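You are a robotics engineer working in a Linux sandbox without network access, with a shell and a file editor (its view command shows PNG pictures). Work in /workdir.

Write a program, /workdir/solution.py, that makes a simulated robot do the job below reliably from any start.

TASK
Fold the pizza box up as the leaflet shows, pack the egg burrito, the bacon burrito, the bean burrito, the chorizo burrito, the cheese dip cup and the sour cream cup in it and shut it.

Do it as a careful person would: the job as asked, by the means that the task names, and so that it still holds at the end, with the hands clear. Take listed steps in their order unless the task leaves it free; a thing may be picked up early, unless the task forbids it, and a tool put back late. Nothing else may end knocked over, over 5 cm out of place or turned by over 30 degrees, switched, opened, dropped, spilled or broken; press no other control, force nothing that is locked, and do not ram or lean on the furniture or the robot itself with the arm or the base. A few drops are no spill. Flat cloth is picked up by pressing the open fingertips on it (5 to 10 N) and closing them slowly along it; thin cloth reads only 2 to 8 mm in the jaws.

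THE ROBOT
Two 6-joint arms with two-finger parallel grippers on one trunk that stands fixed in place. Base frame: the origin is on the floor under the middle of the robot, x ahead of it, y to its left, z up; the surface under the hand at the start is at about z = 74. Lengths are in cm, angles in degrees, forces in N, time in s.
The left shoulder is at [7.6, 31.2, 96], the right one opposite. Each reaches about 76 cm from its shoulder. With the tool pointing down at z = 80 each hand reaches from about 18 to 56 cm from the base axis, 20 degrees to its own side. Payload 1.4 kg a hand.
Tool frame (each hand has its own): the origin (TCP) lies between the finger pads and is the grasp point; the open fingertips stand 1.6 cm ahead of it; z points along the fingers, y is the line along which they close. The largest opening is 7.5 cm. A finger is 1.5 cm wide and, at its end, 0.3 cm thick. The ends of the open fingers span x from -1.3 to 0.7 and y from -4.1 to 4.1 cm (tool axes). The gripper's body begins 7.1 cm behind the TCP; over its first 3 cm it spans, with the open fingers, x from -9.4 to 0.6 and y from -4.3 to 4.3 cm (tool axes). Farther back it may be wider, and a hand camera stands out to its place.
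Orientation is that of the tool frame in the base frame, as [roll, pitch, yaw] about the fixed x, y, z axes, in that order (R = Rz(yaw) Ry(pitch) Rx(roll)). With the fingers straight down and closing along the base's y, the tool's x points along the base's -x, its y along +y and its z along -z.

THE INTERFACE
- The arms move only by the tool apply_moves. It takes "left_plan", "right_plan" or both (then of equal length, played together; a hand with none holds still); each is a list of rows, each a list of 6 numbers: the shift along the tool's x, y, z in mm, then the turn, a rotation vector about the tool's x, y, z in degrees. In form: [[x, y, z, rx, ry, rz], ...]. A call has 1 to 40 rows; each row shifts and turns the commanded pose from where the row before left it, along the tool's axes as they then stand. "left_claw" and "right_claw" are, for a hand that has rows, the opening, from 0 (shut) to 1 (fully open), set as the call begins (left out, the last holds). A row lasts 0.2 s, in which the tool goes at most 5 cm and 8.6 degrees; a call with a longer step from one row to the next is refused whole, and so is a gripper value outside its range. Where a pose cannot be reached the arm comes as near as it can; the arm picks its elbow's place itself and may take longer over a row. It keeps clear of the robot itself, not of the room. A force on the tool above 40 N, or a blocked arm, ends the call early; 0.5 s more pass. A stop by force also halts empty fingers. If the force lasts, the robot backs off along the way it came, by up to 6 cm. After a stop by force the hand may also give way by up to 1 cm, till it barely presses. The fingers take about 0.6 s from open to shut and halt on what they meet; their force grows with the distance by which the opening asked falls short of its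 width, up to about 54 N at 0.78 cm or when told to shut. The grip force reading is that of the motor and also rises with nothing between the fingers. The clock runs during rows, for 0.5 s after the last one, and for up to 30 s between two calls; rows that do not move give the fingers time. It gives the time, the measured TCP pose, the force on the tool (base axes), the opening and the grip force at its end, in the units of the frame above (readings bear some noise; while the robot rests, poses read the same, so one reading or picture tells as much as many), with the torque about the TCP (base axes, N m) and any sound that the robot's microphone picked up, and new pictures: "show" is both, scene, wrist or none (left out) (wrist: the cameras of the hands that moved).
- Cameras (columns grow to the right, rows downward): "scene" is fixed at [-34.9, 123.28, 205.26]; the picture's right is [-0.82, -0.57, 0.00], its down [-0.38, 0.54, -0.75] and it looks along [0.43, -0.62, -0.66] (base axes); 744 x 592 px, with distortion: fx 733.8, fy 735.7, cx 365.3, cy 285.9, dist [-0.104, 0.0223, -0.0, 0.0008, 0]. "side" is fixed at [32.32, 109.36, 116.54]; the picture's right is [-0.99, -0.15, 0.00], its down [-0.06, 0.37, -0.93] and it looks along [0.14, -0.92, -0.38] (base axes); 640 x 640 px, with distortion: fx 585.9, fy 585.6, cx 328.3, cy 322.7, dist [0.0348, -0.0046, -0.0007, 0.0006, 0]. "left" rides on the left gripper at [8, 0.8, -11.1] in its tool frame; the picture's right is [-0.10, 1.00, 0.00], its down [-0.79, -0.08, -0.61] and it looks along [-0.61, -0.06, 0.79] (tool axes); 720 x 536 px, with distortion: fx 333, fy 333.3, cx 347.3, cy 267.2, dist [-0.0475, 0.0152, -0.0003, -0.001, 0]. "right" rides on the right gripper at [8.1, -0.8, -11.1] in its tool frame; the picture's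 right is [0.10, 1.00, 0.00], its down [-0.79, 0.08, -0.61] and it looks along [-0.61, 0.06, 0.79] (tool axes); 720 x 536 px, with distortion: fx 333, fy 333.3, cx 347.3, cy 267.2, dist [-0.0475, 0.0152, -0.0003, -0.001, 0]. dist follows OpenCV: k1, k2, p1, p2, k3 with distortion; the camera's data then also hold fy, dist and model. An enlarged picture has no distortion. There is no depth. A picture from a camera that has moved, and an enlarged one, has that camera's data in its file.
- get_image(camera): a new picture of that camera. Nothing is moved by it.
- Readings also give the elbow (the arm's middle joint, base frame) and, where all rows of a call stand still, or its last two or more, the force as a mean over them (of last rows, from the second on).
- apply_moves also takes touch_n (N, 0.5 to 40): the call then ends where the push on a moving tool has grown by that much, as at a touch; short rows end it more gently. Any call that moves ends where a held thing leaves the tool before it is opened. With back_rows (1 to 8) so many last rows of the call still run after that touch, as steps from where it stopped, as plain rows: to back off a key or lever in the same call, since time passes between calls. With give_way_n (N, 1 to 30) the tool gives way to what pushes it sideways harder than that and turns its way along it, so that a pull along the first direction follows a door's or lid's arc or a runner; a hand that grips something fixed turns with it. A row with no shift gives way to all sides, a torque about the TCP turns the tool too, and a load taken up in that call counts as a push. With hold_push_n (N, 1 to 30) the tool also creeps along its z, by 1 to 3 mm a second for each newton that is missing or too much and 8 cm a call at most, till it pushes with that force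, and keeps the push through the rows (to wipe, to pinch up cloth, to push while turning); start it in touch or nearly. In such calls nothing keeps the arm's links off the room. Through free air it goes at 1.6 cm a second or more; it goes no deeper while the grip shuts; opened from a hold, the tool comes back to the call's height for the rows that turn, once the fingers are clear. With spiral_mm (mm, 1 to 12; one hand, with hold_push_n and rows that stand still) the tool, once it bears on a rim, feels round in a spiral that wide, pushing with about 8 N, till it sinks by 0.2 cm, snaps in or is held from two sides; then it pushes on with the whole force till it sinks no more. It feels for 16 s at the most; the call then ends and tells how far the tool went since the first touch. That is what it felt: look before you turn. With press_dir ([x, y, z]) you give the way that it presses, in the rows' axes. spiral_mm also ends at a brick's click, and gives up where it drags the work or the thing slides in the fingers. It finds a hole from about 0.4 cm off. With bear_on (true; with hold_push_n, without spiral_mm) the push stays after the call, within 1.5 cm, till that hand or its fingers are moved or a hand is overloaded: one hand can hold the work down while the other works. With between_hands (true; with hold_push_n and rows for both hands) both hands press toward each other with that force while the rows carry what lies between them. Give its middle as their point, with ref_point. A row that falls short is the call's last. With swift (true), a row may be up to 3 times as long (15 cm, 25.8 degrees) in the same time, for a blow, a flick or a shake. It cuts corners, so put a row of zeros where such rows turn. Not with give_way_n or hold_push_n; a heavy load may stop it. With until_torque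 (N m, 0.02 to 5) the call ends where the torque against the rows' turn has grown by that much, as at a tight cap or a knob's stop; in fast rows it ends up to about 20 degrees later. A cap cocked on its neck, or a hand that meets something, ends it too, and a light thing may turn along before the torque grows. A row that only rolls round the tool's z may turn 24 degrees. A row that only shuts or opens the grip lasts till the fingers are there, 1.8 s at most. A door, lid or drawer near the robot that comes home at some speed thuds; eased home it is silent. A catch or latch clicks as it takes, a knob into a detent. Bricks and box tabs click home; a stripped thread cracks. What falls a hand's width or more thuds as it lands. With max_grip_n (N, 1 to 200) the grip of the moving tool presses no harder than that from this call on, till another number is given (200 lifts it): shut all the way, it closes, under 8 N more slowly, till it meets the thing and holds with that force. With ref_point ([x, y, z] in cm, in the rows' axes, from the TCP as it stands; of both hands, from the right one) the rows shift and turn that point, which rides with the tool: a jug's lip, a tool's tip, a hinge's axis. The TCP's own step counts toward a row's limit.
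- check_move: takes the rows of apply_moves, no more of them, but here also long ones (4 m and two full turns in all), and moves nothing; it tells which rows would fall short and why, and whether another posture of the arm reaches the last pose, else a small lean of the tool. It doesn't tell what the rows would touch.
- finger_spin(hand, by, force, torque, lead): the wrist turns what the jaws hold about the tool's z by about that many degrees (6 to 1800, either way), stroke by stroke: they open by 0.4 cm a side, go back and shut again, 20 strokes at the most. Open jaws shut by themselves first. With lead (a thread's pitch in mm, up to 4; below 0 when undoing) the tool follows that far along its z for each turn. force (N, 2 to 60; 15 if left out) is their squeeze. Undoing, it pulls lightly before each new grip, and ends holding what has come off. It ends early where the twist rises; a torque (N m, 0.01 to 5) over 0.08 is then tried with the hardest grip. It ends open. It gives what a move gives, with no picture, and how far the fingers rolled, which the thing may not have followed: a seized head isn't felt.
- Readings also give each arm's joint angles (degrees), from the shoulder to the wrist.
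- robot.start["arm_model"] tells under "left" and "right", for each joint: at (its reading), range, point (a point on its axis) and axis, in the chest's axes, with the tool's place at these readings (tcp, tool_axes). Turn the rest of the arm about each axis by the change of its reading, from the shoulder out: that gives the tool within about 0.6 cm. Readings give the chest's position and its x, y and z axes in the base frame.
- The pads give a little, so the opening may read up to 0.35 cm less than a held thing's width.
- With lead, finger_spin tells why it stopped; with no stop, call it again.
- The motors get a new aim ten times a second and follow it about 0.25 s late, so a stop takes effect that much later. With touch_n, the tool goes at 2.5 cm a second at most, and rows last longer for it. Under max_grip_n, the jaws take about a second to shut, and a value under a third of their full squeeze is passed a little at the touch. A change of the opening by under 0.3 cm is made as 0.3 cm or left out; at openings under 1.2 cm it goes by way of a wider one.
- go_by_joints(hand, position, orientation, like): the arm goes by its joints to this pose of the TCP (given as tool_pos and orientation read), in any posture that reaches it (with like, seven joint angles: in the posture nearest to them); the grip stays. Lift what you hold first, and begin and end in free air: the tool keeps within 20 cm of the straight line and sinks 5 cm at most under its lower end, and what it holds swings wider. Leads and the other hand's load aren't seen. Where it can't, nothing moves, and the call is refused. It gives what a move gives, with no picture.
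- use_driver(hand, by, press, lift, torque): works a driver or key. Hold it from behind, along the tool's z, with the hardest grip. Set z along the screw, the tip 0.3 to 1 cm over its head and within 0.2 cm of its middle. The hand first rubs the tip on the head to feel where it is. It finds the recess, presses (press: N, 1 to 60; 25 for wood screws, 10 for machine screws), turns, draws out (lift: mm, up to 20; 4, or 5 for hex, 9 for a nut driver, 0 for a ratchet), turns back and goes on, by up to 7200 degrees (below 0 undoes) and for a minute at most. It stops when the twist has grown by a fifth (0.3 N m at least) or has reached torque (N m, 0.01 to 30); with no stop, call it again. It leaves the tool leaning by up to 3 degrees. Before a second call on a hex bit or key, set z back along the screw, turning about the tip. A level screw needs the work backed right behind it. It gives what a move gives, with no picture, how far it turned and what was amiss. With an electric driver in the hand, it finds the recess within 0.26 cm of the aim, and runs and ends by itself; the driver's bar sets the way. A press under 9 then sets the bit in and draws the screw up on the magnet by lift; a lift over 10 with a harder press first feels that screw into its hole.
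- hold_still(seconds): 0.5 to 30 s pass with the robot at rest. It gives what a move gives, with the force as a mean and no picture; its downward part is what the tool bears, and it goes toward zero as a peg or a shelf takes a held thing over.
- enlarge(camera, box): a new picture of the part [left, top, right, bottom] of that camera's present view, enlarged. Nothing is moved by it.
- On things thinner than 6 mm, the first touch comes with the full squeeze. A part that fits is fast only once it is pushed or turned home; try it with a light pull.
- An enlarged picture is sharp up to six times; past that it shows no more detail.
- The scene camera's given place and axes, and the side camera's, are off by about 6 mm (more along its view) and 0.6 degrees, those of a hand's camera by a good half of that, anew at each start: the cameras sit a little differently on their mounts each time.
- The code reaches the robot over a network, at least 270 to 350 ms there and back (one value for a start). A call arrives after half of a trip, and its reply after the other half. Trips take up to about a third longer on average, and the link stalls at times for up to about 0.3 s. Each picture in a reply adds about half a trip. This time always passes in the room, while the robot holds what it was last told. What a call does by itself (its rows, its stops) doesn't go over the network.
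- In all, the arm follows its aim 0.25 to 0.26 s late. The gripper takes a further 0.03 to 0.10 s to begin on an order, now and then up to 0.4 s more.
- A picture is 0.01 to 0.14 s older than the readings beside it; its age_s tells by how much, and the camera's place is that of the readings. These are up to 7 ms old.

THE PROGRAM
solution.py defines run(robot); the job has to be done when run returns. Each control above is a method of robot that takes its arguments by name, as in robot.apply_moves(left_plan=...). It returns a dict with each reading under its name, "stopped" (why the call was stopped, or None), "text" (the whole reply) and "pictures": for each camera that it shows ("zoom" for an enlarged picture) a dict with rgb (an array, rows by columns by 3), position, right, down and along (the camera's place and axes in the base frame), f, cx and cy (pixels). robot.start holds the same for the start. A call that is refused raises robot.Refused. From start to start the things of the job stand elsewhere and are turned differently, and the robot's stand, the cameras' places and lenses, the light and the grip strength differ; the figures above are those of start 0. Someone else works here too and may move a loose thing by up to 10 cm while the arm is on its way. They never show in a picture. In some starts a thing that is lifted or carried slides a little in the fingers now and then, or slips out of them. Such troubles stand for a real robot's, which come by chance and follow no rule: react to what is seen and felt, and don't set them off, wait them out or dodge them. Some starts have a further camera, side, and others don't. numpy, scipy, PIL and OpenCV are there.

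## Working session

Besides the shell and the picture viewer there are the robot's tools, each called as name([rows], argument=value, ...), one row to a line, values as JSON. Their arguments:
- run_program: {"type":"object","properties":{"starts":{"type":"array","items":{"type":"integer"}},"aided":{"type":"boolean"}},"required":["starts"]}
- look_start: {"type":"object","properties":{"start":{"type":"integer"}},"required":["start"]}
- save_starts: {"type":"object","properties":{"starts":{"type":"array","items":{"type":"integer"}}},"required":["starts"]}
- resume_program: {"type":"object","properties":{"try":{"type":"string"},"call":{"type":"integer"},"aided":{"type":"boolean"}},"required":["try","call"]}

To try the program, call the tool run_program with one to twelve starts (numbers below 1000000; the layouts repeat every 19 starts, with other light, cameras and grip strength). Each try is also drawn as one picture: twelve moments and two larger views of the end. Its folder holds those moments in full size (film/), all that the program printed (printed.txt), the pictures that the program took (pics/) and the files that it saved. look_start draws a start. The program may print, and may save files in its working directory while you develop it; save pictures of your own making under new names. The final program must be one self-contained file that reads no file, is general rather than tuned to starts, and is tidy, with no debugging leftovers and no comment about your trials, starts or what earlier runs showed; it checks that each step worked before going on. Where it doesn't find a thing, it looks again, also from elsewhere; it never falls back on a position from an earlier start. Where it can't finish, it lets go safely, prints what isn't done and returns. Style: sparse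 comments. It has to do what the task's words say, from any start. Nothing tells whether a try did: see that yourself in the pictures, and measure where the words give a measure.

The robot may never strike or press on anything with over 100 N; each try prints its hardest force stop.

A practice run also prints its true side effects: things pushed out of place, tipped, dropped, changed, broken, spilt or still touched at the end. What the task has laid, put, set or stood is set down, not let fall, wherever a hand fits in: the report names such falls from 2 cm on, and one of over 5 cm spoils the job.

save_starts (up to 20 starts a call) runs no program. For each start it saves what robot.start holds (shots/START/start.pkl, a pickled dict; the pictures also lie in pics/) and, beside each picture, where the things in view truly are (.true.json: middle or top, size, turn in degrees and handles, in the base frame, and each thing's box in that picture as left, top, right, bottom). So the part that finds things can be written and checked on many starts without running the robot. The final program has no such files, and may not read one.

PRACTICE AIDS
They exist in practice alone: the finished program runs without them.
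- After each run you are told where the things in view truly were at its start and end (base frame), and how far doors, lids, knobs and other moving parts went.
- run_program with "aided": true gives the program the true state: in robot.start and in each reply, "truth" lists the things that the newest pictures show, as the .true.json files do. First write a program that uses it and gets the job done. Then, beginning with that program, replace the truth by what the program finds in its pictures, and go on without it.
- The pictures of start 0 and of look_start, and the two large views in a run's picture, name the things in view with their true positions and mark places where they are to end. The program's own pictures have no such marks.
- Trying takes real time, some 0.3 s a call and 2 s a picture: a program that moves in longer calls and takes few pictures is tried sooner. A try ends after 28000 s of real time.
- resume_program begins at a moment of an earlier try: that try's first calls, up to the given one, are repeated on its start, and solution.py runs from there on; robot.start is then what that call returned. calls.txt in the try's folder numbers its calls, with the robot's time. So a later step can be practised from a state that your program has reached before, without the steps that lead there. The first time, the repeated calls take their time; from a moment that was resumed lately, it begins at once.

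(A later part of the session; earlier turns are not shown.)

```bash
cd /workdir; cp dev/final_085.py solution.py; grep -E "STEP|STAGE|LOOK|PRINT|AIM|TXT|spot|choose|GAVE|DONE" runs/088_start1014/log.txt | sed -e 's/fs=90 ns=90 ffe=90//; s/front=90 top=90 inner=90//' | cut -c1-250 | head -120
```

```text
STAGE first #1 t=1220
   choose pinch_way l 1.6 z=[0.01, -0.81, -0.59] x=[-0.7, 0.41, -0.58]
#3 AIM l [(348, 79)] [ 39.  -12.6   2. ] b=[ 0.   0.1 -0.1]  fbe=90 nfe=90 nbe=90  back=16 nw=52 | TRUE [ 37.8 -11.8   2. ] t0 fs=89 ffe=90 nfe=90 front=90 top=84 inner=97
#13 LOOK l [(311, 2), (243, 4)] [ 38.8 -11.6   4.9] b=[ 0.  -0.  -0.2]  fbe=89 nfe=90 nbe=90  back=6 fw=49 nw=52 | TRUE [ 37.5 -12.2   4. ] t0 fs=89 ns=89 ffe=90 fbe=91 nfe=90 front=90 top=84 inner=97 fw=51
STAGE rest #13 t=1252
STEP folding the flap #13 t=1252 cpu=13
   spot [ 39. -15.  -8.]
#18 LOOK l [(235, 0), (320, 2)] [ 39.8 -13.9  -6.8] b=[-0.  -0.  -0.3]  fbe=90 nfe=90 nbe=90  back=6 fw=48 nw=50 | TRUE [ 38.5 -14.3  -8. ] t0 fs=89 ns=89 ffe=90 fbe=91 nfe=90 nbe=90 front=90 top=84 inner=97 lid=-2
   choose pinch_way l 0.3 z=[0.23, -0.93, -0.3] x=[-0.97, -0.23, -0.03]
   choose pinch_way l 0.3 z=[0.23, -0.93, -0.3] x=[-0.97, -0.23, -0.03]
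#21 AIM l [(167, 14)] [ 40.  -13.8  -6.6] b=[-0.  -0.  -0.1]  fbe=90 nfe=90 nbe=90  back=5 fw=51 nw=50 | TRUE [ 38.5 -14.3  -8. ] t0 fs=89 ns=89 ffe=90 front=90 top=84 inner=97 lid=-2
#31 LOOK l [(357, 3), (334, 9)] [ 40.  -13.9  -6.8] b=[ 0.  -0.  -0.2]  fbe=90 nfe=90 nbe=90  back=5 fw=53 nw=52 flap=56 | TRUE [ 38.5 -14.4  -8. ] t0 fs=89 ns=89 ffe=90 fbe=91 nbe=90 front=90 top=84 inner=97
   spot [ 39. -11.   0.]
#36 LOOK l [(249, 4), (340, 0)] [ 39.  -12.4  -0.5] b=[ 0. -0.  0.]  fbe=90 nfe=90 nbe=90  back=5 fw=52 nw=52 flap=56 | TRUE [ 37.6 -12.9  -2. ] t0 fs=89 ns=89 ffe=90 fbe=91 nfe=90 nbe=90 front=90 top=84 inner=97 nw=51
STEP squaring the wings #41 t=1333 cpu=24
   choose sweep_way l 1.3 z=[-0.32, -0.56, -0.77] x=[-0.1, 0.82, -0.56]
   choose sweep_way l 2.7 z=[0.25, -0.43, -0.87] x=[-0.97, -0.06, -0.25]
   choose lid_press_way r 1.1 z=[0.0, 0.21, -0.98] x=[-1.0, 0.0, 0.0]
   choose sweep_way l 1.3 z=[-0.32, -0.56, -0.77] x=[-0.1, 0.82, -0.56]
   choose sweep_way l 2.7 z=[0.25, -0.43, -0.87] x=[-0.97, -0.06, -0.25]
   choose lid_press_way r 1.1 z=[0.0, 0.21, -0.98] x=[-1.0, 0.0, 0.0]
   choose sweep_way l 1.3 z=[-0.32, -0.56, -0.77] x=[-0.1, 0.82, -0.56]
   choose sweep_way l 2.7 z=[0.25, -0.43, -0.87] x=[-0.97, -0.06, -0.25]
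   choose lid_press_way r 1.1 z=[0.0, 0.21, -0.98] x=[-1.0, 0.0, 0.0]
   choose sweep_way l 1.3 z=[-0.32, -0.56, -0.77] x=[-0.1, 0.82, -0.56]
#46 AIM l [(244, 44)] [ 38.7 -12.9   0.4] b=[0.  0.  0.3]  fbe=90 nfe=90 nbe=90  back=5 fw=52 nw=51 flap=56 | TRUE [ 37.6 -13.1  -1. ] t2 ns=89 fbe=91 nbe=90 back=2 fw=51 nw=51 flap=58
   choose sweep_way l 2.7 z=[0.25, -0.43, -0.87] x=[-0.97, -0.06, -0.25]
#79 AIM l [(111, 1)] [ 38.4 -13.   -2.8] b=[ 0.   0.  -0.1]  fbe=89 nfe=90 nbe=90  back=5 fw=49 nw=87 flap=56 | TRUE [ 37.1 -13.4  -4. ] t2 ns=89 fbe=91 nbe=90 back=2 fw=51 nw=79 flap=58
#106 LOOK l [(339, 4), (357, 4)] [ 39.8 -12.9   8.7] b=[ 0.  -0.  -0.1]  fbe=90 nfe=90 nbe=90  fw=55 nw=80 flap=57 | TRUE [ 38.6 -13.5   7. ] t0 ns=89 ffe=90 fbe=91 nbe=90 front=90 top=82 inner=97 fw=56 nw=79 flap=58
STEP squaring the wings #106 t=1481 cpu=55
   choose sweep_way l 0.9 z=[-0.3, -0.17, -0.94] x=[-0.27, 0.96, -0.09]
   choose sweep_way l 2.8 z=[0.17, -0.3, -0.94] x=[-0.98, -0.03, -0.17]
   choose lid_press_way r -1.4 z=[0.0, 0.41, -0.91] x=[-1.0, 0.0, 0.0]
   choose sweep_way l 0.9 z=[-0.3, -0.17, -0.94] x=[-0.27, 0.96, -0.09]
   choose sweep_way l 2.8 z=[0.17, -0.3, -0.94] x=[-0.98, -0.03, -0.17]
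   choose lid_press_way r -1.4 z=[0.0, 0.41, -0.91] x=[-1.0, 0.0, 0.0]
   choose sweep_way l 0.9 z=[-0.3, -0.17, -0.94] x=[-0.27, 0.96, -0.09]
   choose sweep_way l 2.8 z=[0.17, -0.3, -0.94] x=[-0.98, -0.03, -0.17]
   choose lid_press_way r -1.4 z=[0.0, 0.41, -0.91] x=[-1.0, 0.0, 0.0]
   choose sweep_way l 0.3 z=[-0.17, -0.3, -0.94] x=[-0.84, -0.45, 0.3]
#113 AIM l [(139, 67)] [ 39.7 -12.9   8.6] b=[0.  0.  0.1]  fbe=90 nfe=90 nbe=90  fw=55 nw=80 flap=57 | TRUE [ 38.6 -13.5   7. ] t0 ns=89 fbe=91 nbe=90 fw=56 nw=79 flap=58
   choose sweep_way l 2.8 z=[0.17, -0.3, -0.94] x=[-0.98, -0.03, -0.17]
#139 AIM l [(115, 2)] [ 39.5 -13.    5.6] b=[0.  0.  0.1]  fbe=89 nfe=90 nbe=90  fw=54 nw=87 flap=55 | TRUE [ 37.9 -13.7   4. ] t0 ns=89 fbe=91 nbe=90 fw=56 nw=90 flap=58
#167 LOOK l [(317, 3), (321, 17)] [ 40.5 -12.4  15.1] b=[ 0.   0.  -0.1]  fbe=89 nfe=90 nbe=90  fw=57 nw=90 flap=57 | TRUE [ 39.3 -13.   14. ] t0 ns=89 nbe=90 front=90 top=82 inner=97 fw=58 nw=90 flap=58
STEP squaring the wings #167 t=1628 cpu=86
   choose sweep_way l 2.9 z=[0.17, -0.3, -0.94] x=[-0.96, -0.27, -0.09]
   choose lid_press_way r 1.7 z=[0.0, 0.21, -0.98] x=[-0.87, 0.49, 0.1]
   choose sweep_way l 2.9 z=[0.17, -0.3, -0.94] x=[-0.96, -0.27, -0.09]
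   choose lid_press_way r 1.7 z=[0.0, 0.21, -0.98] x=[-0.87, 0.49, 0.1]
   choose sweep_way l 2.9 z=[0.17, -0.3, -0.94] x=[-0.96, -0.27, -0.09]
   choose lid_press_way r 1.7 z=[0.0, 0.21, -0.98] x=[-0.87, 0.49, 0.1]
   choose sweep_way l 2.9 z=[0.17, -0.3, -0.94] x=[-0.96, -0.27, -0.09]
#173 AIM l [(112, 3)] [ 40.5 -12.4  14.7] b=[0.  0.  0.2]  fbe=89 nfe=90 nbe=90  fw=57 nw=90 flap=54 | TRUE [ 39.3 -13.   14. ] t0 ns=89 fbe=91 nbe=90 fw=58 nw=90 flap=58
#201 LOOK l [(281, 18), (379, 16)] [ 42.6 -11.8  31.4] b=[-0.  -0.  -0.1]  fbe=88 nfe=90 nbe=89  fw=58 nw=86 flap=57 | TRUE [ 41.6 -12.1  30. ] t0 ns=89 fbe=90 nbe=90 front=90 top=82 fw=58 nw=90 flap=58
STEP squaring the wings #201 t=1719 cpu=103
   choose sweep_way l 2.8 z=[0.17, -0.3, -0.94] x=[-0.52, -0.84, 0.17]
   choose lid_press_way r 1.4 z=[0.0, 0.41, -0.91] x=[-0.87, -0.46, -0.2]
   choose sweep_way l 2.8 z=[0.17, -0.3, -0.94] x=[-0.52, -0.84, 0.17]
   choose lid_press_way r 1.4 z=[0.0, 0.41, -0.91] x=[-0.87, -0.46, -0.2]
   choose sweep_way l 2.8 z=[0.17, -0.3, -0.94] x=[-0.52, -0.84, 0.17]
   choose lid_press_way r 1.4 z=[0.0, 0.41, -0.91] x=[-0.87, -0.46, -0.2]
   choose sweep_way l 2.8 z=[0.17, -0.3, -0.94] x=[-0.52, -0.84, 0.17]
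#207 AIM l [(85, 3)] [ 42.5 -11.5  31. ] b=[ 0.  -0.   0.2]  fbe=88 nfe=90 nbe=89  fw=57 nw=86 flap=54 | TRUE [ 41.6 -12.1  30. ] t0 ns=89 fbe=90 nbe=90 fw=58 nw=90 flap=58
#232 LOOK l [(324, 0), (345, 4)] [ 44.  -10.1  43.7] b=[-0.  -0.  -0.3]  fbe=89 nfe=90 nbe=89  fw=58 nw=89 flap=52 | TRUE [ 43.1 -10.8  43. ] t0 fs=89 ns=89 fbe=90 nbe=90 top=82 fw=58 nw=90 flap=58
STEP squaring the wings #232 t=1807 cpu=117
   choose sweep_way l 2.4 z=[-0.0, -0.5, -0.87] x=[-0.0, -0.87, 0.5]
   choose lid_press_way r 1.1 z=[-0.1, 0.18, -0.98] x=[-0.87, -0.5, -0.0]
   choose sweep_way l 2.4 z=[-0.0, -0.5, -0.87] x=[-0.0, -0.87, 0.5]
   choose lid_press_way r 1.1 z=[-0.1, 0.18, -0.98] x=[-0.87, -0.5, -0.0]
   spot [ 39. -11.  12.]
   choose wall_way l 2.0 z=[0.25, -0.26, -0.93] x=[-0.65, 0.67, -0.36]
   choose wall_way r 2.3 z=[0.0, 0.0, -1.0] x=[-0.69, 0.72, 0.0]
#236 AIM r [(112, 10)] [ 44.  -10.2  43.3] b=[-0.   0.  -0.1]  fbe=89 nfe=90 nbe=89  fw=58 nw=89 flap=52 | TRUE [ 43.1 -10.8  43. ] t0 fs=89 ns=89 ffe=90 nfe=90 nbe=90 front=90 top=82 inner=97
PRINT squaring the wings: the fingers missed the wall
#248 LOOK r [(195, 4), (286, 3)] [ 44.4 -10.   43. ] b=[-0.  0.  0.]  fbe=90 nfe=90 nbe=89  fw=62 nw=84 flap=54 | TRUE [ 43.1 -10.8  43. ] t0 fs=89 ns=89 fbe=90 nbe=90 front=90 top=82 inner=97 fw=58 nw=90 flap=58
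STEP squaring the wings #248 t=1878 cpu=220
   choose sweep_way l 2.5 z=[-0.0, -0.34, -0.94] x=[-0.26, -0.91, 0.33]
   choose lid_press_way r 1.0 z=[0.0, 0.21, -0.98] x=[-0.87, -0.49, -0.1]
   choose sweep_way l 2.5 z=[-0.0, -0.34, -0.94] x=[-0.26, -0.91, 0.33]
   choose lid_press_way r 1.0 z=[0.0, 0.21, -0.98] x=[-0.87, -0.49, -0.1]
   choose sweep_way l 2.5 z=[-0.0, -0.34, -0.94] x=[-0.26, -0.91, 0.33]
   choose lid_press_way r 1.0 z=[0.0, 0.21, -0.98] x=[-0.87, -0.49, -0.1]
   choose sweep_way l 2.5 z=[-0.0, -0.34, -0.94] x=[-0.26, -0.91, 0.33]
#253 AIM l [(90, 26)] [ 44.  -10.   43.3] b=[0.  0.  0.2]  fbe=90 nfe=90 nbe=89  fw=59 nw=84 flap=53 | TRUE [ 43.1 -10.8  43. ] t0 ns=89 fbe=90 nbe=90 fw=58 nw=90 flap=58
#277 LOOK l [(309, 4), (245, 6)] [ 44.4 -11.6  54.6] b=[-0.  -0.  -0.3]  fbe=90 nfe=90 nbe=89  fw=56 nw=87 flap=53 | TRUE [ 43.6 -12.   53. ] t0 fs=89 ns=89 fbe=90 nbe=90 back=2 lid=-2 fw=58 nw=90 flap=58
STEP raising the back wall #277 t=1955 cpu=236
   choose wall_way r 2.1 z=[0.14, 0.2, -0.97] x=[-0.56, -0.79, -0.24]
#281 AIM r [(163, 15)] [ 45.  -11.4  55.1] b=[-0. -0. -0.]  fbe=91 nfe=90 nbe=89  fw=57 nw=87 flap=53 | TRUE [ 43.6 -12.   53. ] t0 fs=89 ns=89 ffe=90 fbe=90 nbe=90 front=90 top=82 inner=97
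   spot [ 39. -11.   0.]
#289 LOOK l [(218, 5), (212, 14)] [37.2 -7.6 -0.9] b=[ 0.   0.  -0.3]  fbe=90 nfe=90 nbe=89  fw=55 nw=88 flap=53 | TRUE [36.1 -7.9 -2. ] t0 fs=89 ns=89 ffe=90 fbe=90 nfe=90 front=90 top=73 inner=106
   choose raise_way l 1.8 z=[-0.01, -0.82, -0.57] x=[-1.0, 0.02, 0.0]
   choose raise_way l 1.8 z=[-0.01, -0.82, -0.57] x=[-1.0, 0.02, 0.0]
   TXT 291 ['stopped in row 12 (right hand): the held thing left the tool; the commanded pose is now the measured one']
#301 LOOK l [(373, 2), (436, 6)] [39.8 -4.5 -5.7] b=[ 0.  -0.  -0.3]  fbe=91 nfe=90 nbe=89  lid=2 fw=55 nw=88 flap=52 | TRUE [38.6 -5.  -7. ] t0 fs=89 ns=89 ffe=90 fbe=90 nbe=90 front=90 top=73 inner=106 nw=89
STEP raising the back wall #301 t=2039 cpu=250
   choose wall_way r 2.4 z=[-0.12, 0.01, -0.99] x=[-0.99, 0.1, 0.12]
#305 AIM r [(122, 17)] [39.4 -4.4 -5.8] b=[ 0. -0. -0.]  fbe=92 nfe=90 nbe=89  lid=2 fw=58 nw=88 flap=52 | TRUE [38.6 -5.  -7. ] t0 fs=89 ns=89 ffe=90 fbe=90 nbe=90 front=90 top=73 inner=106
   spot [ 39. -11.   0.]
   TXT 311 ['left hand out of reach, approached as far as the arm can: row 11 (row 11: the arm would meet the other arm; short by 0.6 cm and 2.0 degrees)']
PRINT raising the back wall: the left hand could not reach its aim
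#321 LOOK r [(439, 6), (396, 18)] [ 39.2 -11.1  -0.4] b=[0.  0.  0.1]  fbe=92 nfe=90 nbe=88  lid=2 fw=58 nw=87 flap=54 | TRUE [ 38.1 -11.5  -1. ] t0 ns=89 nfe=90 nbe=90 front=90 top=73 inner=106 nw=89 flap=57
STEP raising the back wall #321 t=2101 cpu=264
   choose wall_way r 2.3 z=[0.0, 0.0, -1.0] x=[-1.0, 0.01, 0.0]
#323 AIM r [(121, 16)] [ 39.2 -11.1  -0. ] b=[-0.  0.  0.]  fbe=92 nfe=90 nbe=88  lid=2 fw=59 nw=87 flap=54 | TRUE [ 38.1 -11.5  -1. ] t0 fs=89 ns=89 ffe=90 fbe=90 nfe=90 front=90 top=73 inner=106
   spot [ 39. -11.   8.]
#330 LOOK l [(317, 2), (322, 15)] [ 39.2 -11.4   7.2] b=[-0. -0. -0.]  fbe=89 nfe=90 nbe=88  lid=2 fw=59 nw=90 flap=56 | TRUE [ 38.1 -12.1   6. ] t0 fs=89 ns=89 ffe=90 fbe=90 nfe=90 nbe=89 front=90 top=73 inner=107
   choose raise_way l 2.0 z=[0.11, -0.9, -0.42] x=[-0.99, -0.13, 0.0]
   choose raise_way l 2.0 z=[0.11, -0.9, -0.42] x=[-0.99, -0.13, 0.0]
#340 LOOK l [(367, 1), (285, 2)] [ 39.1 -11.8   7.4] b=[-0.  -0.  -0.3]  fbe=89 nfe=90 nbe=89  back=19 lid=2 fw=58 nw=87 flap=54 | TRUE [ 37.9 -12.3   6. ] t0 fs=89 ns=89 ffe=90 fbe=90 nfe=90 front=90 top=72 inner=108 nw=89 flap=57
STAGE fill #345 t=2193
   spot [ 39. -11.   0.]
STEP moving the box #345 t=2193 cpu=279
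   spot [ 39. -11.   0.]
   choose wall_way l 2.4 z=[0.0, 0.0, -1.0] x=[-0.13, 0.99, 0.0]
   choose wall_way r 2.5 z=[0.0, 0.0, -1.0] x=[-0.99, -0.13, 0.0]
#347 AIM r [(133, 24)] [ 39.  -11.7   7.7] b=[ 0.  -0.   0.1]  fbe=90 nfe=90 nbe=89  back=19 lid=2 fw=58 nw=87 flap=54 | TRUE [ 37.9 -12.3   6. ] t0 fs=89 ns=89 ffe=90 fbe=90 nbe=89 front=90 top=70 inner=109
#361 LOOK r [(268, 63), (296, 121), (360, 89), (273, 93)] [ 38.7 -16.6   1. ] b=[-0.  -0.  -0.1]  fbe=61 nfe=90 nbe=91  back=20 lid=2 fw=88 nw=97 flap=23 | TRUE [ 37.9 -14.3   0. ] t0 fs=86 ns=87 ffe=84 nfe=85 nbe=89 front=52 top=47 inner=68 back=21 
   spot [ 39. -11.   0.]
STEP moving the box #361 t=2236 cpu=288
   spot [ 39. -11.   0.]
```

View /workdir/runs/088_start1014/film.png

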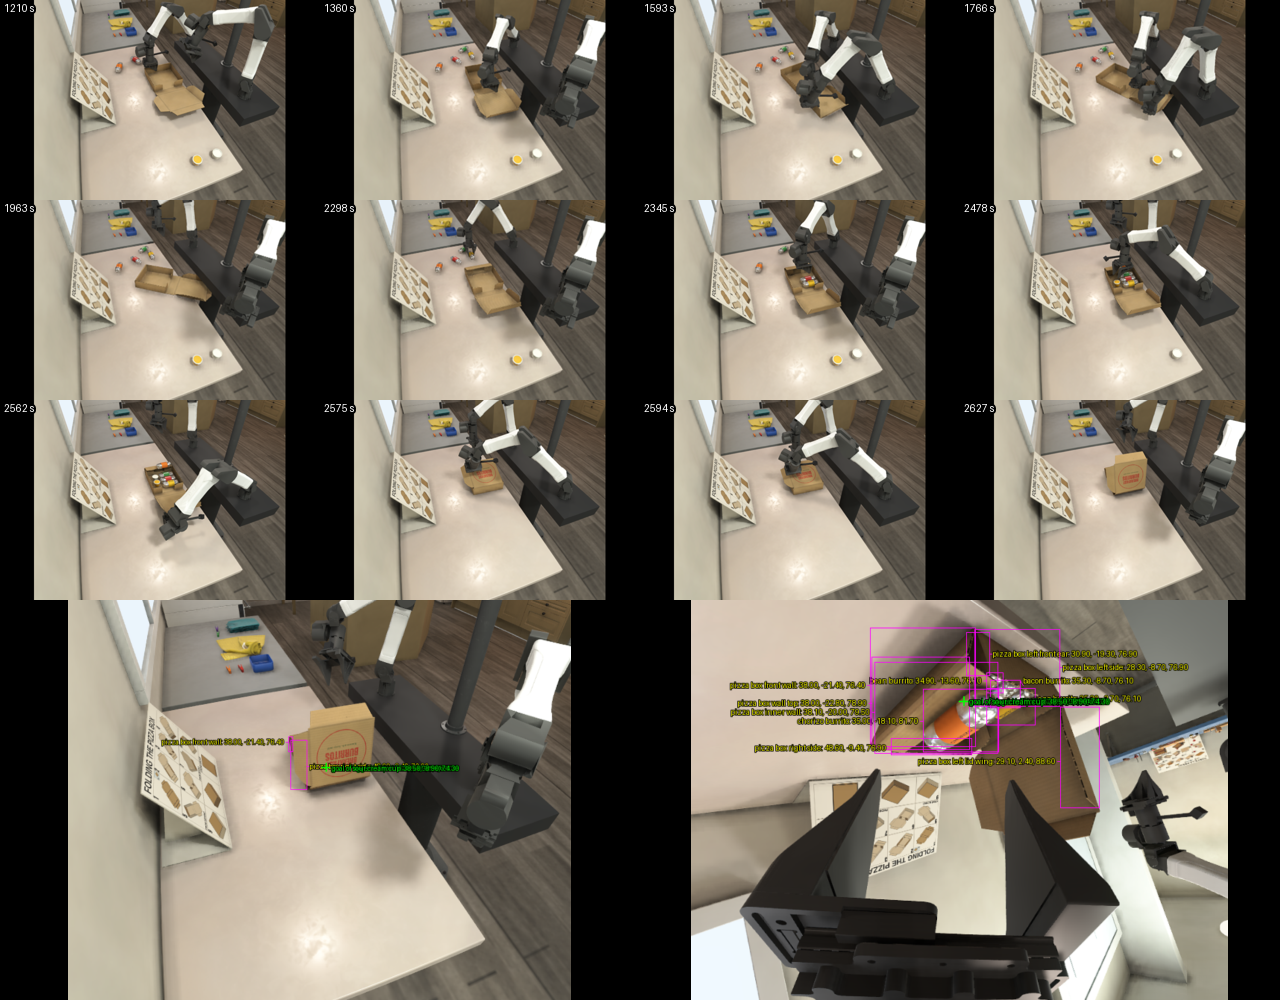

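```bash
cd /workdir; awk '/^#4[0-9] |^#[5-9][0-9] |^#10[0-6] /' runs/088_start1014/log.txt | cut -c1-150; for f in runs/08[34]_*/log.txt; do grep TUNE $f | tail -1 | cut -c1-230; done
```

```text
#40 travel:860<park:871 l tip=[-13.4  58.5  20.5] F=[ 0.1 -0.  -1. ] w=7.49 g=0
#41 travel:860<park:871 r tip=[-12.6 -33.9  18.8] F=[ 1.3  0.4 10.1] w=4.47 g=0
#42 travel:860<square_wings:1717 r tip=[-3.3 19.1  2.7] F=[ 0.9 -3.1  7.6] w=0.00 g=36
#43 square_wings:1718<<lambda>:15 r tip=[-3.8 18.5 -0.3] F=[  0.1  -2.  -20.8] w=0.00 g=36
#44 set_grip:751<travel:833 l tip=[-13.5  56.4  24.8] F=[ 0.1  0.  -1. ] w=0.00 g=40
#45 travel:860<overfold:1266 l tip=[-17.5  28.8   7.9] F=[ 0.7  0.7 -0.2] w=0.00 g=41
#46 AIM l [(244, 44)] [ 38.7 -12.9   0.4] b=[0.  0.  0.3] fs=90 ns=90 ffe=90 fbe=90 nfe=90 nbe=90 front=90 top=90 inner=90 back=5 fw=52 nw=51 flap=56 
#47 settle:755<overfold:1268 l tip=[-17.5  29.    3.5] F=[1.5 1.4 1.4] w=0.00 g=40
#48 settle:760<overfold:1268 l tip=[-17.   29.1   3.4] F=[1.6 1.5 1.1] w=0.00 g=40
#49 settle:760<overfold:1268 l tip=[-16.9  29.3   3.3] F=[1.4 1.3 0.5] w=0.00 g=40
#50 settle:760<overfold:1268 l tip=[-17.3  29.4   3.2] F=[1.7 1.9 2.1] w=0.00 g=40
#51 overfold:1271<square_wings:1721 l tip=[-15.1  28.7   3.7] F=[ 0.9  1.1 -0.4] w=0.00 g=40
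#52 overfold:1271<square_wings:1721 l tip=[-15.2  29.2   3.6] F=[ 0.6  1.1 -0.8] w=0.00 g=40
#53 overfold:1271<square_wings:1721 l tip=[-14.   29.3   4.7] F=[ 1.9  1.4 -0. ] w=0.00 g=40
#54 overfold:1271<square_wings:1721 l tip=[-13.8  29.3   4.6] F=[ 3.2  0.9 -1. ] w=0.00 g=40
#55 overfold:1271<square_wings:1721 l tip=[-12.8  29.3   5.2] F=[ 4.9  0.9 -1.4] w=0.00 g=41
#56 overfold:1271<square_wings:1721 l tip=[-12.5  29.3   5.2] F=[ 5.9  0.6 -2.5] w=0.00 g=40
#57 overfold:1271<square_wings:1721 l tip=[-12.4  29.2   5.2] F=[ 6.2  0.4 -2.7] w=0.00 g=40
#58 overfold:1271<square_wings:1721 l tip=[-8.4 29.2  5.1] F=[ 4.3 -0.5 -4.6] w=0.00 g=40
#59 overfold:1271<square_wings:1721 l tip=[-8.  29.2  4.7] F=[ 2.7  0.6 -2.7] w=0.00 g=40
#60 overfold:1271<square_wings:1721 l tip=[-8.2 29.2  4.4] F=[ 1.5  1.1 -2.9] w=0.00 g=40
#61 overfold:1271<square_wings:1721 l tip=[-8.2 29.3  4.2] F=[ 1.6  1.5 -2.9] w=0.00 g=40
#62 overfold:1271<square_wings:1721 l tip=[-8.1 29.3  4.1] F=[ 2.6  1.6 -3.1] w=0.00 g=40
#63 overfold:1271<square_wings:1721 l tip=[-8.2 29.5  3.8] F=[ 2.9  1.5 -4.5] w=0.00 g=40
#64 overfold:1271<square_wings:1721 l tip=[-8.1 29.5  3.8] F=[ 4.2  2.  -4.1] w=0.00 g=41
#65 overfold:1271<square_wings:1721 l tip=[-8.1 29.5  3.8] F=[ 4.7  2.3 -4.4] w=0.00 g=40
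#66 overfold:1271<square_wings:1721 l tip=[-8.  29.5  3.8] F=[ 4.8  2.4 -5. ] w=0.00 g=40
#67 overfold:1271<square_wings:1721 l tip=[-8.  29.5  3.8] F=[ 5.   2.6 -5.3] w=0.00 g=40
#68 overfold:1271<square_wings:1721 l tip=[-8.  29.5  3.8] F=[ 5.2  2.7 -5.8] w=0.00 g=40
#69 overfold:1271<square_wings:1721 l tip=[-7.9 29.5  3.8] F=[ 5.   2.6 -6.1] w=0.00 g=40
#70 overfold:1271<square_wings:1721 l tip=[-7.9 29.5  3.8] F=[ 5.   2.6 -6.2] w=0.00 g=40
#71 overfold:1271<square_wings:1721 l tip=[-7.8 29.5  3.8] F=[ 5.2  2.6 -5.8] w=0.00 g=40
#72 overfold:1271<square_wings:1721 l tip=[-7.8 29.5  3.8] F=[ 5.1  2.6 -6.1] w=0.00 g=40
#73 overfold:1271<square_wings:1721 l tip=[-7.8 29.5  3.8] F=[ 5.1  2.6 -6. ] w=0.00 g=40
#74 overfold:1271<square_wings:1721 l tip=[-7.8 29.5  3.8] F=[ 5.1  2.5 -6.2] w=0.00 g=41
#75 overfold:1280<square_wings:1721 l tip=[-13.4  28.9   4.8] F=[ 0.7  0.9 -0.4] w=0.00 g=41
#76 lift_off:1142<overfold:1281 l tip=[-14.3  28.6   5.3] F=[ 0.9  0.5 -1.3] w=0.00 g=41
#77 lift_off:1149<overfold:1281 l tip=[-13.9  27.9  12.3] F=[ 0.4  0.5 -1.6] w=0.00 g=40
#78 travel:860<overfold:1266 l tip=[15.4 28.3  7.8] F=[-0.1  1.2  0.1] w=0.00 g=40
#79 AIM l [(111, 1)] [ 38.4 -13.   -2.8] b=[ 0.   0.  -0.1] fs=90 ns=90 ffe=90 fbe=89 nfe=90 nbe=90 front=90 top=90 inner=90 back=5 fw=49 nw=87 flap=5
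#80 settle:755<overfold:1268 l tip=[15.4 28.7  3.5] F=[-0.2  1.2 -0.4] w=0.00 g=40
#81 settle:760<overfold:1268 l tip=[15.7 29.   3.4] F=[-0.1  1.3 -0.2] w=0.00 g=40
#82 settle:760<overfold:1268 l tip=[15.7 29.4  3.3] F=[-0.1  1.  -0.8] w=0.00 g=40
#83 overfold:1271<square_wings:1721 l tip=[13.9 28.8  3.5] F=[-0.1  0.8 -0. ] w=0.00 g=40
#84 overfold:1271<square_wings:1721 l tip=[13.3 29.   4. ] F=[-1.1  1.4  0.4] w=0.00 g=40
#85 overfold:1271<square_wings:1721 l tip=[12.3 29.1  4.7] F=[-1.5  1.7  0.9] w=0.00 g=40
#86 overfold:1271<square_wings:1721 l tip=[11.3 29.3  5. ] F=[-1.5  1.4  0.9] w=0.00 g=40
#87 overfold:1271<square_wings:1721 l tip=[10.2 29.5  5.1] F=[-1.6  1.   0.9] w=0.00 g=40
#88 overfold:1271<square_wings:1721 l tip=[ 9.  29.6  5. ] F=[-1.4  0.5 -0.1] w=0.00 g=40
#89 overfold:1271<square_wings:1721 l tip=[ 8.8 29.6  5. ] F=[-1.2  0.1 -0.3] w=0.00 g=40
#90 overfold:1271<square_wings:1721 l tip=[ 8.7 29.6  5. ] F=[-1.8 -0.3 -1.4] w=0.00 g=40
#91 overfold:1271<square_wings:1721 l tip=[ 8.2 29.6  5. ] F=[-2.4 -0.5 -2.9] w=0.00 g=40
#92 overfold:1271<square_wings:1721 l tip=[ 8.4 29.6  4.8] F=[-2.5 -0.7 -4.6] w=0.00 g=40
#93 overfold:1271<square_wings:1721 l tip=[ 7.6 29.5  4.9] F=[-2.6 -0.9 -6.4] w=0.00 g=40
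#94 overfold:1271<square_wings:1721 l tip=[ 6.1 29.2  3.8] F=[-3.   0.5 -3.9] w=0.00 g=40
#95 overfold:1271<square_wings:1721 l tip=[ 6.5 29.2  2.8] F=[-2.5  1.3 -1.9] w=0.00 g=41
#96 overfold:1280<square_wings:1721 l tip=[11.7 28.6  4.8] F=[-0.   1.2  0.1] w=0.00 g=40
#97 lift_off:1142<overfold:1281 l tip=[11.  27.9  4.7] F=[-0.   1.3  0.9] w=0.00 g=40
#98 lift_off:1149<overfold:1281 l tip=[11.2 27.3 11.8] F=[0.2 1.2 0.4] w=0.00 g=40
#99 travel:860<park:871 l tip=[-15.   56.1  24.8] F=[0.1 0.9 0. ] w=0.00 g=40
#100 square_wings:1723<<lambda>:15 r tip=[-1.  21.2 14.4] F=[ -0.2   6.6 -23.8] w=0.00 g=36
#101 travel:829<park:871 r tip=[ 0.4 23.3 22.2] F=[  0.   10.8 -24.8] w=0.00 g=36
#102 travel:860<park:871 r tip=[-10.3 -32.8  16.2] F=[-1.4 -9.6 22.3] w=0.00 g=36
#103 travel:860<overlook:1075 l tip=[-17.5  20.5  31.1] F=[ 1.4 -1.  -3.2] w=7.49 g=0
#105 travel:860<overlook:1075 l tip=[ 0.6 27.1 24.3] F=[ 0.7  0.4 -0.8] w=7.49 g=0
#106 LOOK l [(339, 4), (357, 4)] [ 39.8 -12.9   8.7] b=[ 0.  -0.  -0.1] fs=90 ns=90 ffe=90 fbe=90 nfe=90 nbe=90 front=90 top=90 inner=90 fw=55 nw=80 f
TUNE True 16 [45.5 11.1  0.2] [ 0.   0.  -0.5  1.1 -0.   0.5] [-0.1  0.1 -0.1] [7.4 0.2 0.  0. ] [ 0.   0.2 -0.5  1.7  1.5  0.7] [ 0.   0.1 -0.4] [4.5 1.8 0.  0. ]  | TRUE [45.6 11.3  0. ] t0 
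TUNE True 16 [37.7 -8.5 -2. ] [ 0.1 -0.3  0.1 -0.7  0.  -0.7] [-0.2  0.2  0.1] [2.9 0.9 0.  0. ] [-0.5 -0.7  0.2  0.  -0.7  0. ] [ 0.   0.1 -0.1] [14.2 -1.   0.   0. ]  | TRUE [37.5 -8.5 -2. ] t0 
TUNE True 16 [47.3 -9.8 28.1] [-1.4  0.2 -1.2  0.9 -0.8 -3.9] [ 0.1 -0.   0.1] [7.  0.1 0.  0. ] [ 0.2 -0.7  0.2 -2.8 -1.1  1.8] [ 0.1 -0.3 -0.2] [8.4 4.3 0.  0. ]  | TRUE [ 46.  -10.6  27. ] t0 
TUNE True 16 [41.6  9.   7.2] [-0.5 -0.5 -0.2 -2.2 -1.1  1.5] [-0.6  0.   1.1] [2.1 7.5 0.  0. ] [-0.7  0.6 -0.9 -1.3 -0.3  1.3] [0.  0.1 0. ] [14.2  3.   0.   0. ]  | TRUE [40.2  9.   7. ] t0 
TUNE True 16 [ 47.2   1.2 -24.4] [-0.2 -0.2 -0.5 -2.9 -2.  -2. ] [-0.4  0.   0.5] [12.6  2.1  0.   0. ] [-1.7  1.  -1.8 -0.  -1.1  0.2] [-0.4 -0.2  0. ] [12.5 -2.1  0.   0. ]  | TRUE [ 45.9   1.7 -24. ] t0 
TUNE True 16 [42.3  5.3 25.8] [-0.2 -0.5  0.1  1.1  1.4  0.1] [ 0.   0.2 -0.1] [11.4  1.3  0.   0. ] [ 0.5 -0.  -0.3  0.3  1.3  1.4] [-0.2  0.1  0. ] [14.4 -0.4  0.   0. ]  | TRUE [42.4  4.9 25. ] t0 
TUNE True 16 [35.7 -8.9  6. ] [-0.8 -0.4  0.4  0.7  0.1 -0. ] [-0.2  0.1  0.1] [13.6  2.1  0.   0. ] [ 0.3 -0.9  0.6 -1.   0.   1. ] [-0.3 -0.2  0.3] [12.8  3.   0.   0. ]  | TRUE [35.6 -9.3  5. ] t0 
TUNE True 16 [50.8 -7.3 27.5] [-1.4 -0.2  0.3  1.9 -1.5  0.2] [-0.5 -0.3  0.8] [14.4  3.6  0.   0. ] [ 0.8 -0.6  0.7 -0.6  0.6 -2.7] [0.2 0.2 0.3] [7.4 3.  0.  0. ]  | TRUE [50.8 -7.8 26. ] t0 
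TUNE True 16 [40.5 -9.8 32.7] [-1.2  0.2 -0.6  3.7  0.1  1.1] [ 0.   0.1 -0.5] [ 3.5 -5.1  0.   0. ] [ 1.1 -0.8  0.8 -0.3  1.8  0.8] [ 0.   0.  -0.3] [1.3 1.  0.  0. ]  | TRUE [ 40.7 -10.2  32. ] t0 
TUNE True 16 [ 42.8 -13.9   2.5] [-0.7 -0.1  0.4  1.3 -1.1 -0.6] [0.  0.1 0.3] [10.9  0.9  0.   0. ] [-0.7 -0.4  0.2  1.5 -0.4  3.8] [-0.2 -0.3 -0.4] [-0.1  3.3  0.   0. ]  | TRUE [ 43.3 -14.    2. ] t0 
TUNE True 16 [ 33.4 -14.  -11.9] [-0.4 -0.4  0.7  1.  -0.1  1.5] [-0.   0.4 -0. ] [ 8.1 -0.2  0.   0. ] [-0.3  0.3 -0.9  1.9  0.2  0.6] [-0.3  0.3 -0. ] [4.2 0.  0.  0. ]  | TRUE [ 33.8 -13.8 -12. ] t0 
TUNE True 16 [31.5 -8.5  7.8] [ 0.9  0.2 -1.7  0.5 -1.2 -2.6] [ 0.1 -0.2  0.2] [3.1 0.9 0.  0. ] [-3.   0.3 -0.2  3.4 -1.6  4.1] [-0.4  0.3 -0. ] [4.5 3.9 0.  0. ]  | TRUE [31.9 -7.8 10. ] t0 
TUNE True 16 [34.  -1.6 29.2] [-0.8  0.2 -1.1  1.6 -0.1  2.8] [-0.2 -0.3  0.1] [14.3  2.   0.   0. ] [ 0.3 -0.6  0.2 -1.1  1.   0.4] [ 0.2 -0.1 -0.2] [14.1  2.7  0.   0. ]  | TRUE [33.6 -1.6 28. ] t0 
TUNE True 16 [40.4  9.4  9.2] [ 1.8 -0.9  0.  -3.3  2.  -0.2] [-0.3  0.3  0.4] [7.9 0.8 0.  0. ] [-1.1  0.3 -0.9  1.1  1.8  0.4] [-0.4 -0.   0.2] [ 5.9 -1.6  0.   0. ]  | TRUE [39.3 10.1 10. ] t0 
TUNE True 16 [ 40.7   1.2 -11.2] [ 1.1 -0.8  0.3 -3.4 -0.7  3. ] [-0.2  0.3  0.6] [2.5 3.1 0.  0. ] [-2.   0.3 -0.4  2.4  1.6  0.8] [-0.3  0.2 -0.2] [9.1 4.3 0.  0. ]  | TRUE [40.1  2.4 -9. ] t0 
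TUNE True 16 [37.6 -3.   7.3] [-1.8 -0.1  0.1  1.7  1.2  0.4] [-0.4 -0.2  0.4] [14.9  4.9  0.   0. ] [ 1.6 -0.2 -0.4 -3.3 -1.4 -2.9] [0.4 0.2 0.4] [17.5  2.1  0.   0. ]  | TRUE [36.9 -4.1  5. ] t0 
TUNE True 16 [28.4 -8.2  5.8] [ 0.5  0.3 -1.2  1.6 -0.  -2.1] [-0.3 -0.   0.1] [ 0.6 -1.7  0.   0. ] [-0.6 -0.1 -0.   2.2  0.3 -0.1] [ 0.2  0.  -0.1] [7.4 0.9 0.  0. ]  | TRUE [29. -8.  7.] t0 
TUNE True 16 [32.6 -0.7 31.1] [-1.5 -0.  -0.3  3.  -2.6  3.3] [-0.4  0.2  0. ] [12.6  3.6  0.   0. ] [-0.3  0.   0.   2.4  0.9 -0.7] [-0.2  0.4 -0.3] [10.1  0.2  0.   0. ]  | TRUE [33.4 -0.5 31. ] t0 
TUNE True 16 [41.5  9.   7.1] [-0.5 -0.5 -0.3 -2.2 -1.2  1.3] [-0.6  0.1  1.1] [2.1 7.5 0.  0. ] [-0.7  0.4 -0.8 -1.3 -0.4  1.4] [0. 0. 0.] [14.1  3.   0.   0. ]  | TRUE [40.2  9.   7. ] t0 
TUNE True 16 [39.6 -1.5 23.8] [ 1.4 -0.2 -0.8 -1.9  0.4 -1.9] [ 0.3  0.3 -0.1] [11.   1.1  0.   0. ] [-0.7  0.  -0.   0.9  2.7  0.9] [-0.2 -0.3  0.6] [18.5 -1.3  0.   0. ]  | TRUE [39.1 -0.7 25. ] t0 
TUNE True 16 [ 42.8 -13.9   2.5] [-0.7 -0.1  0.3  1.3 -1.1 -0.5] [0.1 0.2 0.3] [10.9  1.   0.   0. ] [-0.7 -0.4  0.3  1.4 -0.4  3.9] [-0.2 -0.3 -0.5] [-0.1  3.3  0.   0. ]  | TRUE [ 43.3 -14.    2. ] t0 
TUNE True 16 [31.4 -8.3  7.8] [ 0.8  0.1 -1.2  0.2 -1.4 -2.7] [ 0.1  0.  -0. ] [3.1 0.9 0.  0. ] [-2.7  0.2 -0.   3.4 -1.6  4.4] [-0.4  0.3  0. ] [4.6 3.9 0.  0. ]  | TRUE [31.9 -7.8 10. ] t0 
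TUNE True 16 [45.6 11.1  0.2] [-0.2  0.3 -0.9  1.4 -0.5  0.5] [ 0.2 -0.3 -0.3] [9.3 2.  0.  0. ] [ 0.   0.2 -0.4  1.6  1.7  0.4] [-0.3 -0.1  0.2] [2.4 1.9 0.  0. ]  | TRUE [45.6 11.3  0. ] t0 
TUNE True 17 [50.9 -7.  27.5] [-1.8  0.1 -0.1  2.5 -1.7  0.4] [ 0.6  0.1 -0.1] [13.  -0.1  0.   0. ] [ 1.1 -0.6  0.6 -0.7  0.9 -2.1] [ 0.7 -0.4 -0.3] [-4.5  0.4  0.   0. ]  | TRUE [50.8 -7.8 26. ] t0 
```

```bash
cd /workdir; grep -E "STEP|STAGE|LOOK|PRINT|AIM|TXT|PUT|FIND|GAVE|DONE" runs/088_start1014/log.txt | sed -e 's/fs=90 ns=90 ffe=90//; s/front=90 top=90 inner=90//' | cut -c1-280 | tail -48; dev/m 088 505:999 4 400
```

```text
PRINT raising the back wall: the left hand could not reach its aim
#321 LOOK r [(439, 6), (396, 18)] [ 39.2 -11.1  -0.4] b=[0.  0.  0.1]  fbe=92 nfe=90 nbe=88  lid=2 fw=58 nw=87 flap=54 | TRUE [ 38.1 -11.5  -1. ] t0 ns=89 nfe=90 nbe=90 front=90 top=73 inner=106 nw=89 flap=57
STEP raising the back wall #321 t=2101 cpu=264
#323 AIM r [(121, 16)] [ 39.2 -11.1  -0. ] b=[-0.  0.  0.]  fbe=92 nfe=90 nbe=88  lid=2 fw=59 nw=87 flap=54 | TRUE [ 38.1 -11.5  -1. ] t0 fs=89 ns=89 ffe=90 fbe=90 nfe=90 front=90 top=73 inner=106
#330 LOOK l [(317, 2), (322, 15)] [ 39.2 -11.4   7.2] b=[-0. -0. -0.]  fbe=89 nfe=90 nbe=88  lid=2 fw=59 nw=90 flap=56 | TRUE [ 38.1 -12.1   6. ] t0 fs=89 ns=89 ffe=90 fbe=90 nfe=90 nbe=89 front=90 top=73 inner=107
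#340 LOOK l [(367, 1), (285, 2)] [ 39.1 -11.8   7.4] b=[-0.  -0.  -0.3]  fbe=89 nfe=90 nbe=89  back=19 lid=2 fw=58 nw=87 flap=54 | TRUE [ 37.9 -12.3   6. ] t0 fs=89 ns=89 ffe=90 fbe=90 nfe=90 front=90 top=72 inner=108 nw=89 flap=57
STAGE fill #345 t=2193
STEP moving the box #345 t=2193 cpu=279
#347 AIM r [(133, 24)] [ 39.  -11.7   7.7] b=[ 0.  -0.   0.1]  fbe=90 nfe=90 nbe=89  back=19 lid=2 fw=58 nw=87 flap=54 | TRUE [ 37.9 -12.3   6. ] t0 fs=89 ns=89 ffe=90 fbe=90 nbe=89 front=90 top=70 inner=109
#361 LOOK r [(268, 63), (296, 121), (360, 89), (273, 93)] [ 38.7 -16.6   1. ] b=[-0.  -0.  -0.1]  fbe=61 nfe=90 nbe=91  back=20 lid=2 fw=88 nw=97 flap=23 | TRUE [ 37.9 -14.3   0. ] t0 fs=86 ns=87 ffe=84 nfe=85 nbe=89 front=52 top=47 inner=68 back=21 nw=89 flap=57
STEP moving the box #361 t=2236 cpu=288
#363 AIM r [(80, 47)] [ 38.5 -16.5   0.6] b=[ 0.  -0.  -0.1]  fbe=61 nfe=90 nbe=91  back=20 lid=2 fw=87 nw=97 flap=23 | TRUE [ 37.9 -14.3   0. ] t0 ns=87 ffe=84 nfe=85 nbe=89 front=52 top=47 inner=68 back=21
#375 LOOK r [(296, 54), (288, 116), (358, 49)] [ 39.1 -11.1  -0.5] b=[ 0. -0. -0.]  fbe=60 nfe=90 nbe=88  back=19 lid=2 fw=81 nw=95 flap=29 | TRUE [38.4 -9.2 -2. ] t0 ns=87 ffe=84 nfe=85 nbe=89 front=51 top=47 inner=68 lid=-2 nw=89 flap=57
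STEP packing the egg burrito #375 t=2278 cpu=295
   FIND egg burrito 12 [ 37.8 -44.5  90.9] like=0.90 el=0.90 was [ 37.5 -44.  -90. ]
#384 AIM r [(165, 68)] [ 39.2 -11.   -0.8] b=[-0.  -0.  -0.2]  fbe=60 nfe=90 nbe=88  back=17 lid=2 fw=81 nw=95 flap=29 | TRUE [38.4 -9.2 -2. ] t0 fs=86 ns=87 fbe=90 nfe=85 nbe=89 front=51 inner=68 back=21
#390 PUT egg burrito [36.3 -3.4 -0.5] | TRUE [35.2, -4.1, 76.1] -2.0 t0
   FIND egg burrito 2.5 [36.  -3.2  0.6] like=0.77 el=0.91 was [36.3 -3.4 -0.5]
STEP packing the bacon burrito #391 t=2314 cpu=298
   FIND bacon burrito 12 [ 51.8 -41.3 110.1] like=0.76 el=0.91 was [ 51.5 -40.9 116. ]
#400 AIM r [(218, 65)] [ 39.2 -11.1  -0.7] b=[ 0.   0.  -0.2]  fbe=60 nfe=90 nbe=88  back=18 lid=2 fw=81 nw=95 flap=29 | TRUE [38.4 -9.2 -2. ] t0 fs=86 ns=87 nfe=85 nbe=89 front=51 top=47 inner=68 back=21
#407 PUT bacon burrito [36.4 -7.9 -0.8] | TRUE [35.3, -8.9, 76.1] 179.0 t0
   FIND bacon burrito 2.5 [36.4 -8.3 -0.6] like=0.58 el=0.91 was [36.4 -7.9 -0.8]
STEP packing the bean burrito #408 t=2345 cpu=300
   FIND bean burrito 12 [ 41.  -55.9  32.8] like=0.77 el=0.90 was [  41.3  -55.9 -147. ]
#417 AIM r [(202, 42)] [ 39.1 -11.3  -0.7] b=[ 0.   0.  -0.1]  fbe=60 nfe=90 nbe=88  back=18 lid=2 fw=81 nw=95 flap=29 | TRUE [38.4 -9.1 -2. ] t0 fs=86 ns=87 ffe=84 nfe=85 nbe=89 front=51 top=47 inner=68
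#423 PUT bean burrito [ 36.3 -12.7  -0.7] | TRUE [35.0, -13.7, 76.1] -1.0 t0
   FIND bean burrito 2.5 [ 35.9 -13.4   0. ] like=0.46 el=0.91 was [ 36.3 -12.7  -0.7]
STEP packing the chorizo burrito #424 t=2378 cpu=302
   FIND chorizo burrito 12 [ 66.5 -34.5  64.8] like=0.72 el=0.70 was [ 66.5 -35.3  69. ]
#440 AIM r [(115, 46)] [ 39.2 -11.5  -1. ] b=[-0.  0. -0.]  fbe=60 nfe=90 nbe=88  back=17 lid=2 fw=81 nw=95 flap=29 | TRUE [38.4 -9.1 -2. ] t0 fs=86 ns=87 ffe=84 nfe=85 nbe=89 front=51 top=47 inner=68
#447 PUT chorizo burrito [ 36.2 -17.5  -0.7] | TRUE [35.0, -18.2, 81.8] -180.0 t9
   FIND chorizo burrito 2.5 [ 36.2 -17.5   0. ] like=0.00 el=0.81 was [ 36.2 -17.5  -0.7]
STEP packing the cheese dip cup #452 t=2435 cpu=305
   FIND cheese dip cup 12 [43.8 51.7  0. ] like=0.91 el=0.96 was [45.2 51.1  0. ]
#463 AIM l [(178, 61)] [ 39.1 -12.   -1.1] b=[ 0.   0.  -0.1]  fbe=60 nfe=90 nbe=88  back=15 lid=2 fw=81 nw=95 flap=29 | TRUE [38.4 -9.1 -2. ] t0 fs=90 ns=90 ffe=88 fbe=90 nbe=89 front=50 inner=65 back=20
#468 PUT cheese dip cup [45.1 -5.6 -1. ] | TRUE [44.0, -6.7, 76.0] 30.0 t0
   FIND cheese dip cup 2.5 [44.5 -6.3  0. ] like=0.56 el=0.95 was [45.1 -5.6 -1. ]
STEP packing the sour cream cup #469 t=2478 cpu=311
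   FIND sour cream cup 12 [33.9 51.3  0. ] like=0.81 el=0.55 was [35.1 51.5  0. ]
#478 AIM l [(44, 90)] [ 39.1 -12.   -1.1] b=[0. 0. 0.]  fbe=60 nfe=90 nbe=88  back=15 lid=2 fw=81 nw=95 flap=29 | TRUE [38.4 -9.1 -2. ] t0 fs=90 ns=90 ffe=88 fbe=90 nfe=88 front=50 top=56 inner=65
#485 PUT sour cream cup [ 44.9 -12.9  -1.1] | TRUE [43.3, -12.6, 76.0] 38.0 t0
   FIND sour cream cup 2.5 [ 45.  -12.5   0. ] like=0.51 el=0.70 was [ 44.9 -12.9  -1.1]
STAGE close #486 t=2521
STEP shutting the box #486 t=2521 cpu=318
#493 LOOK r [(269, 125), (290, 49), (366, 48)] [ 39.2 -11.   -0.6] b=[-0.  -0.   0.4]  fbe=60 nfe=90 nbe=94  back=18 lid=2 fw=82 nw=94 flap=34 | TRUE [38.4 -9.1 -2. ] t0 ns=90 ffe=88 nfe=88 nbe=89 front=50 top=55 inner=65 lid=-2 nw=89 flap=57
#526 LOOK r [(268, 41), (230, 24)] [ 39.6 -10.9  -1.2] b=[-0.  -0.1 -0. ]  fbe=60 nfe=90 nbe=94  back=89 lid=90 fw=81 nw=94 flap=91 | TRUE [38.5 -9.1 -2. ] t0 fs=90 ns=90 ffe=94 nfe=88 front=54 top=55 inner=64 lid=46 nw=89 flap=46
ALLDONE #526 t=2626 cpu=328
/workdir/runs/088_start1014 6
```

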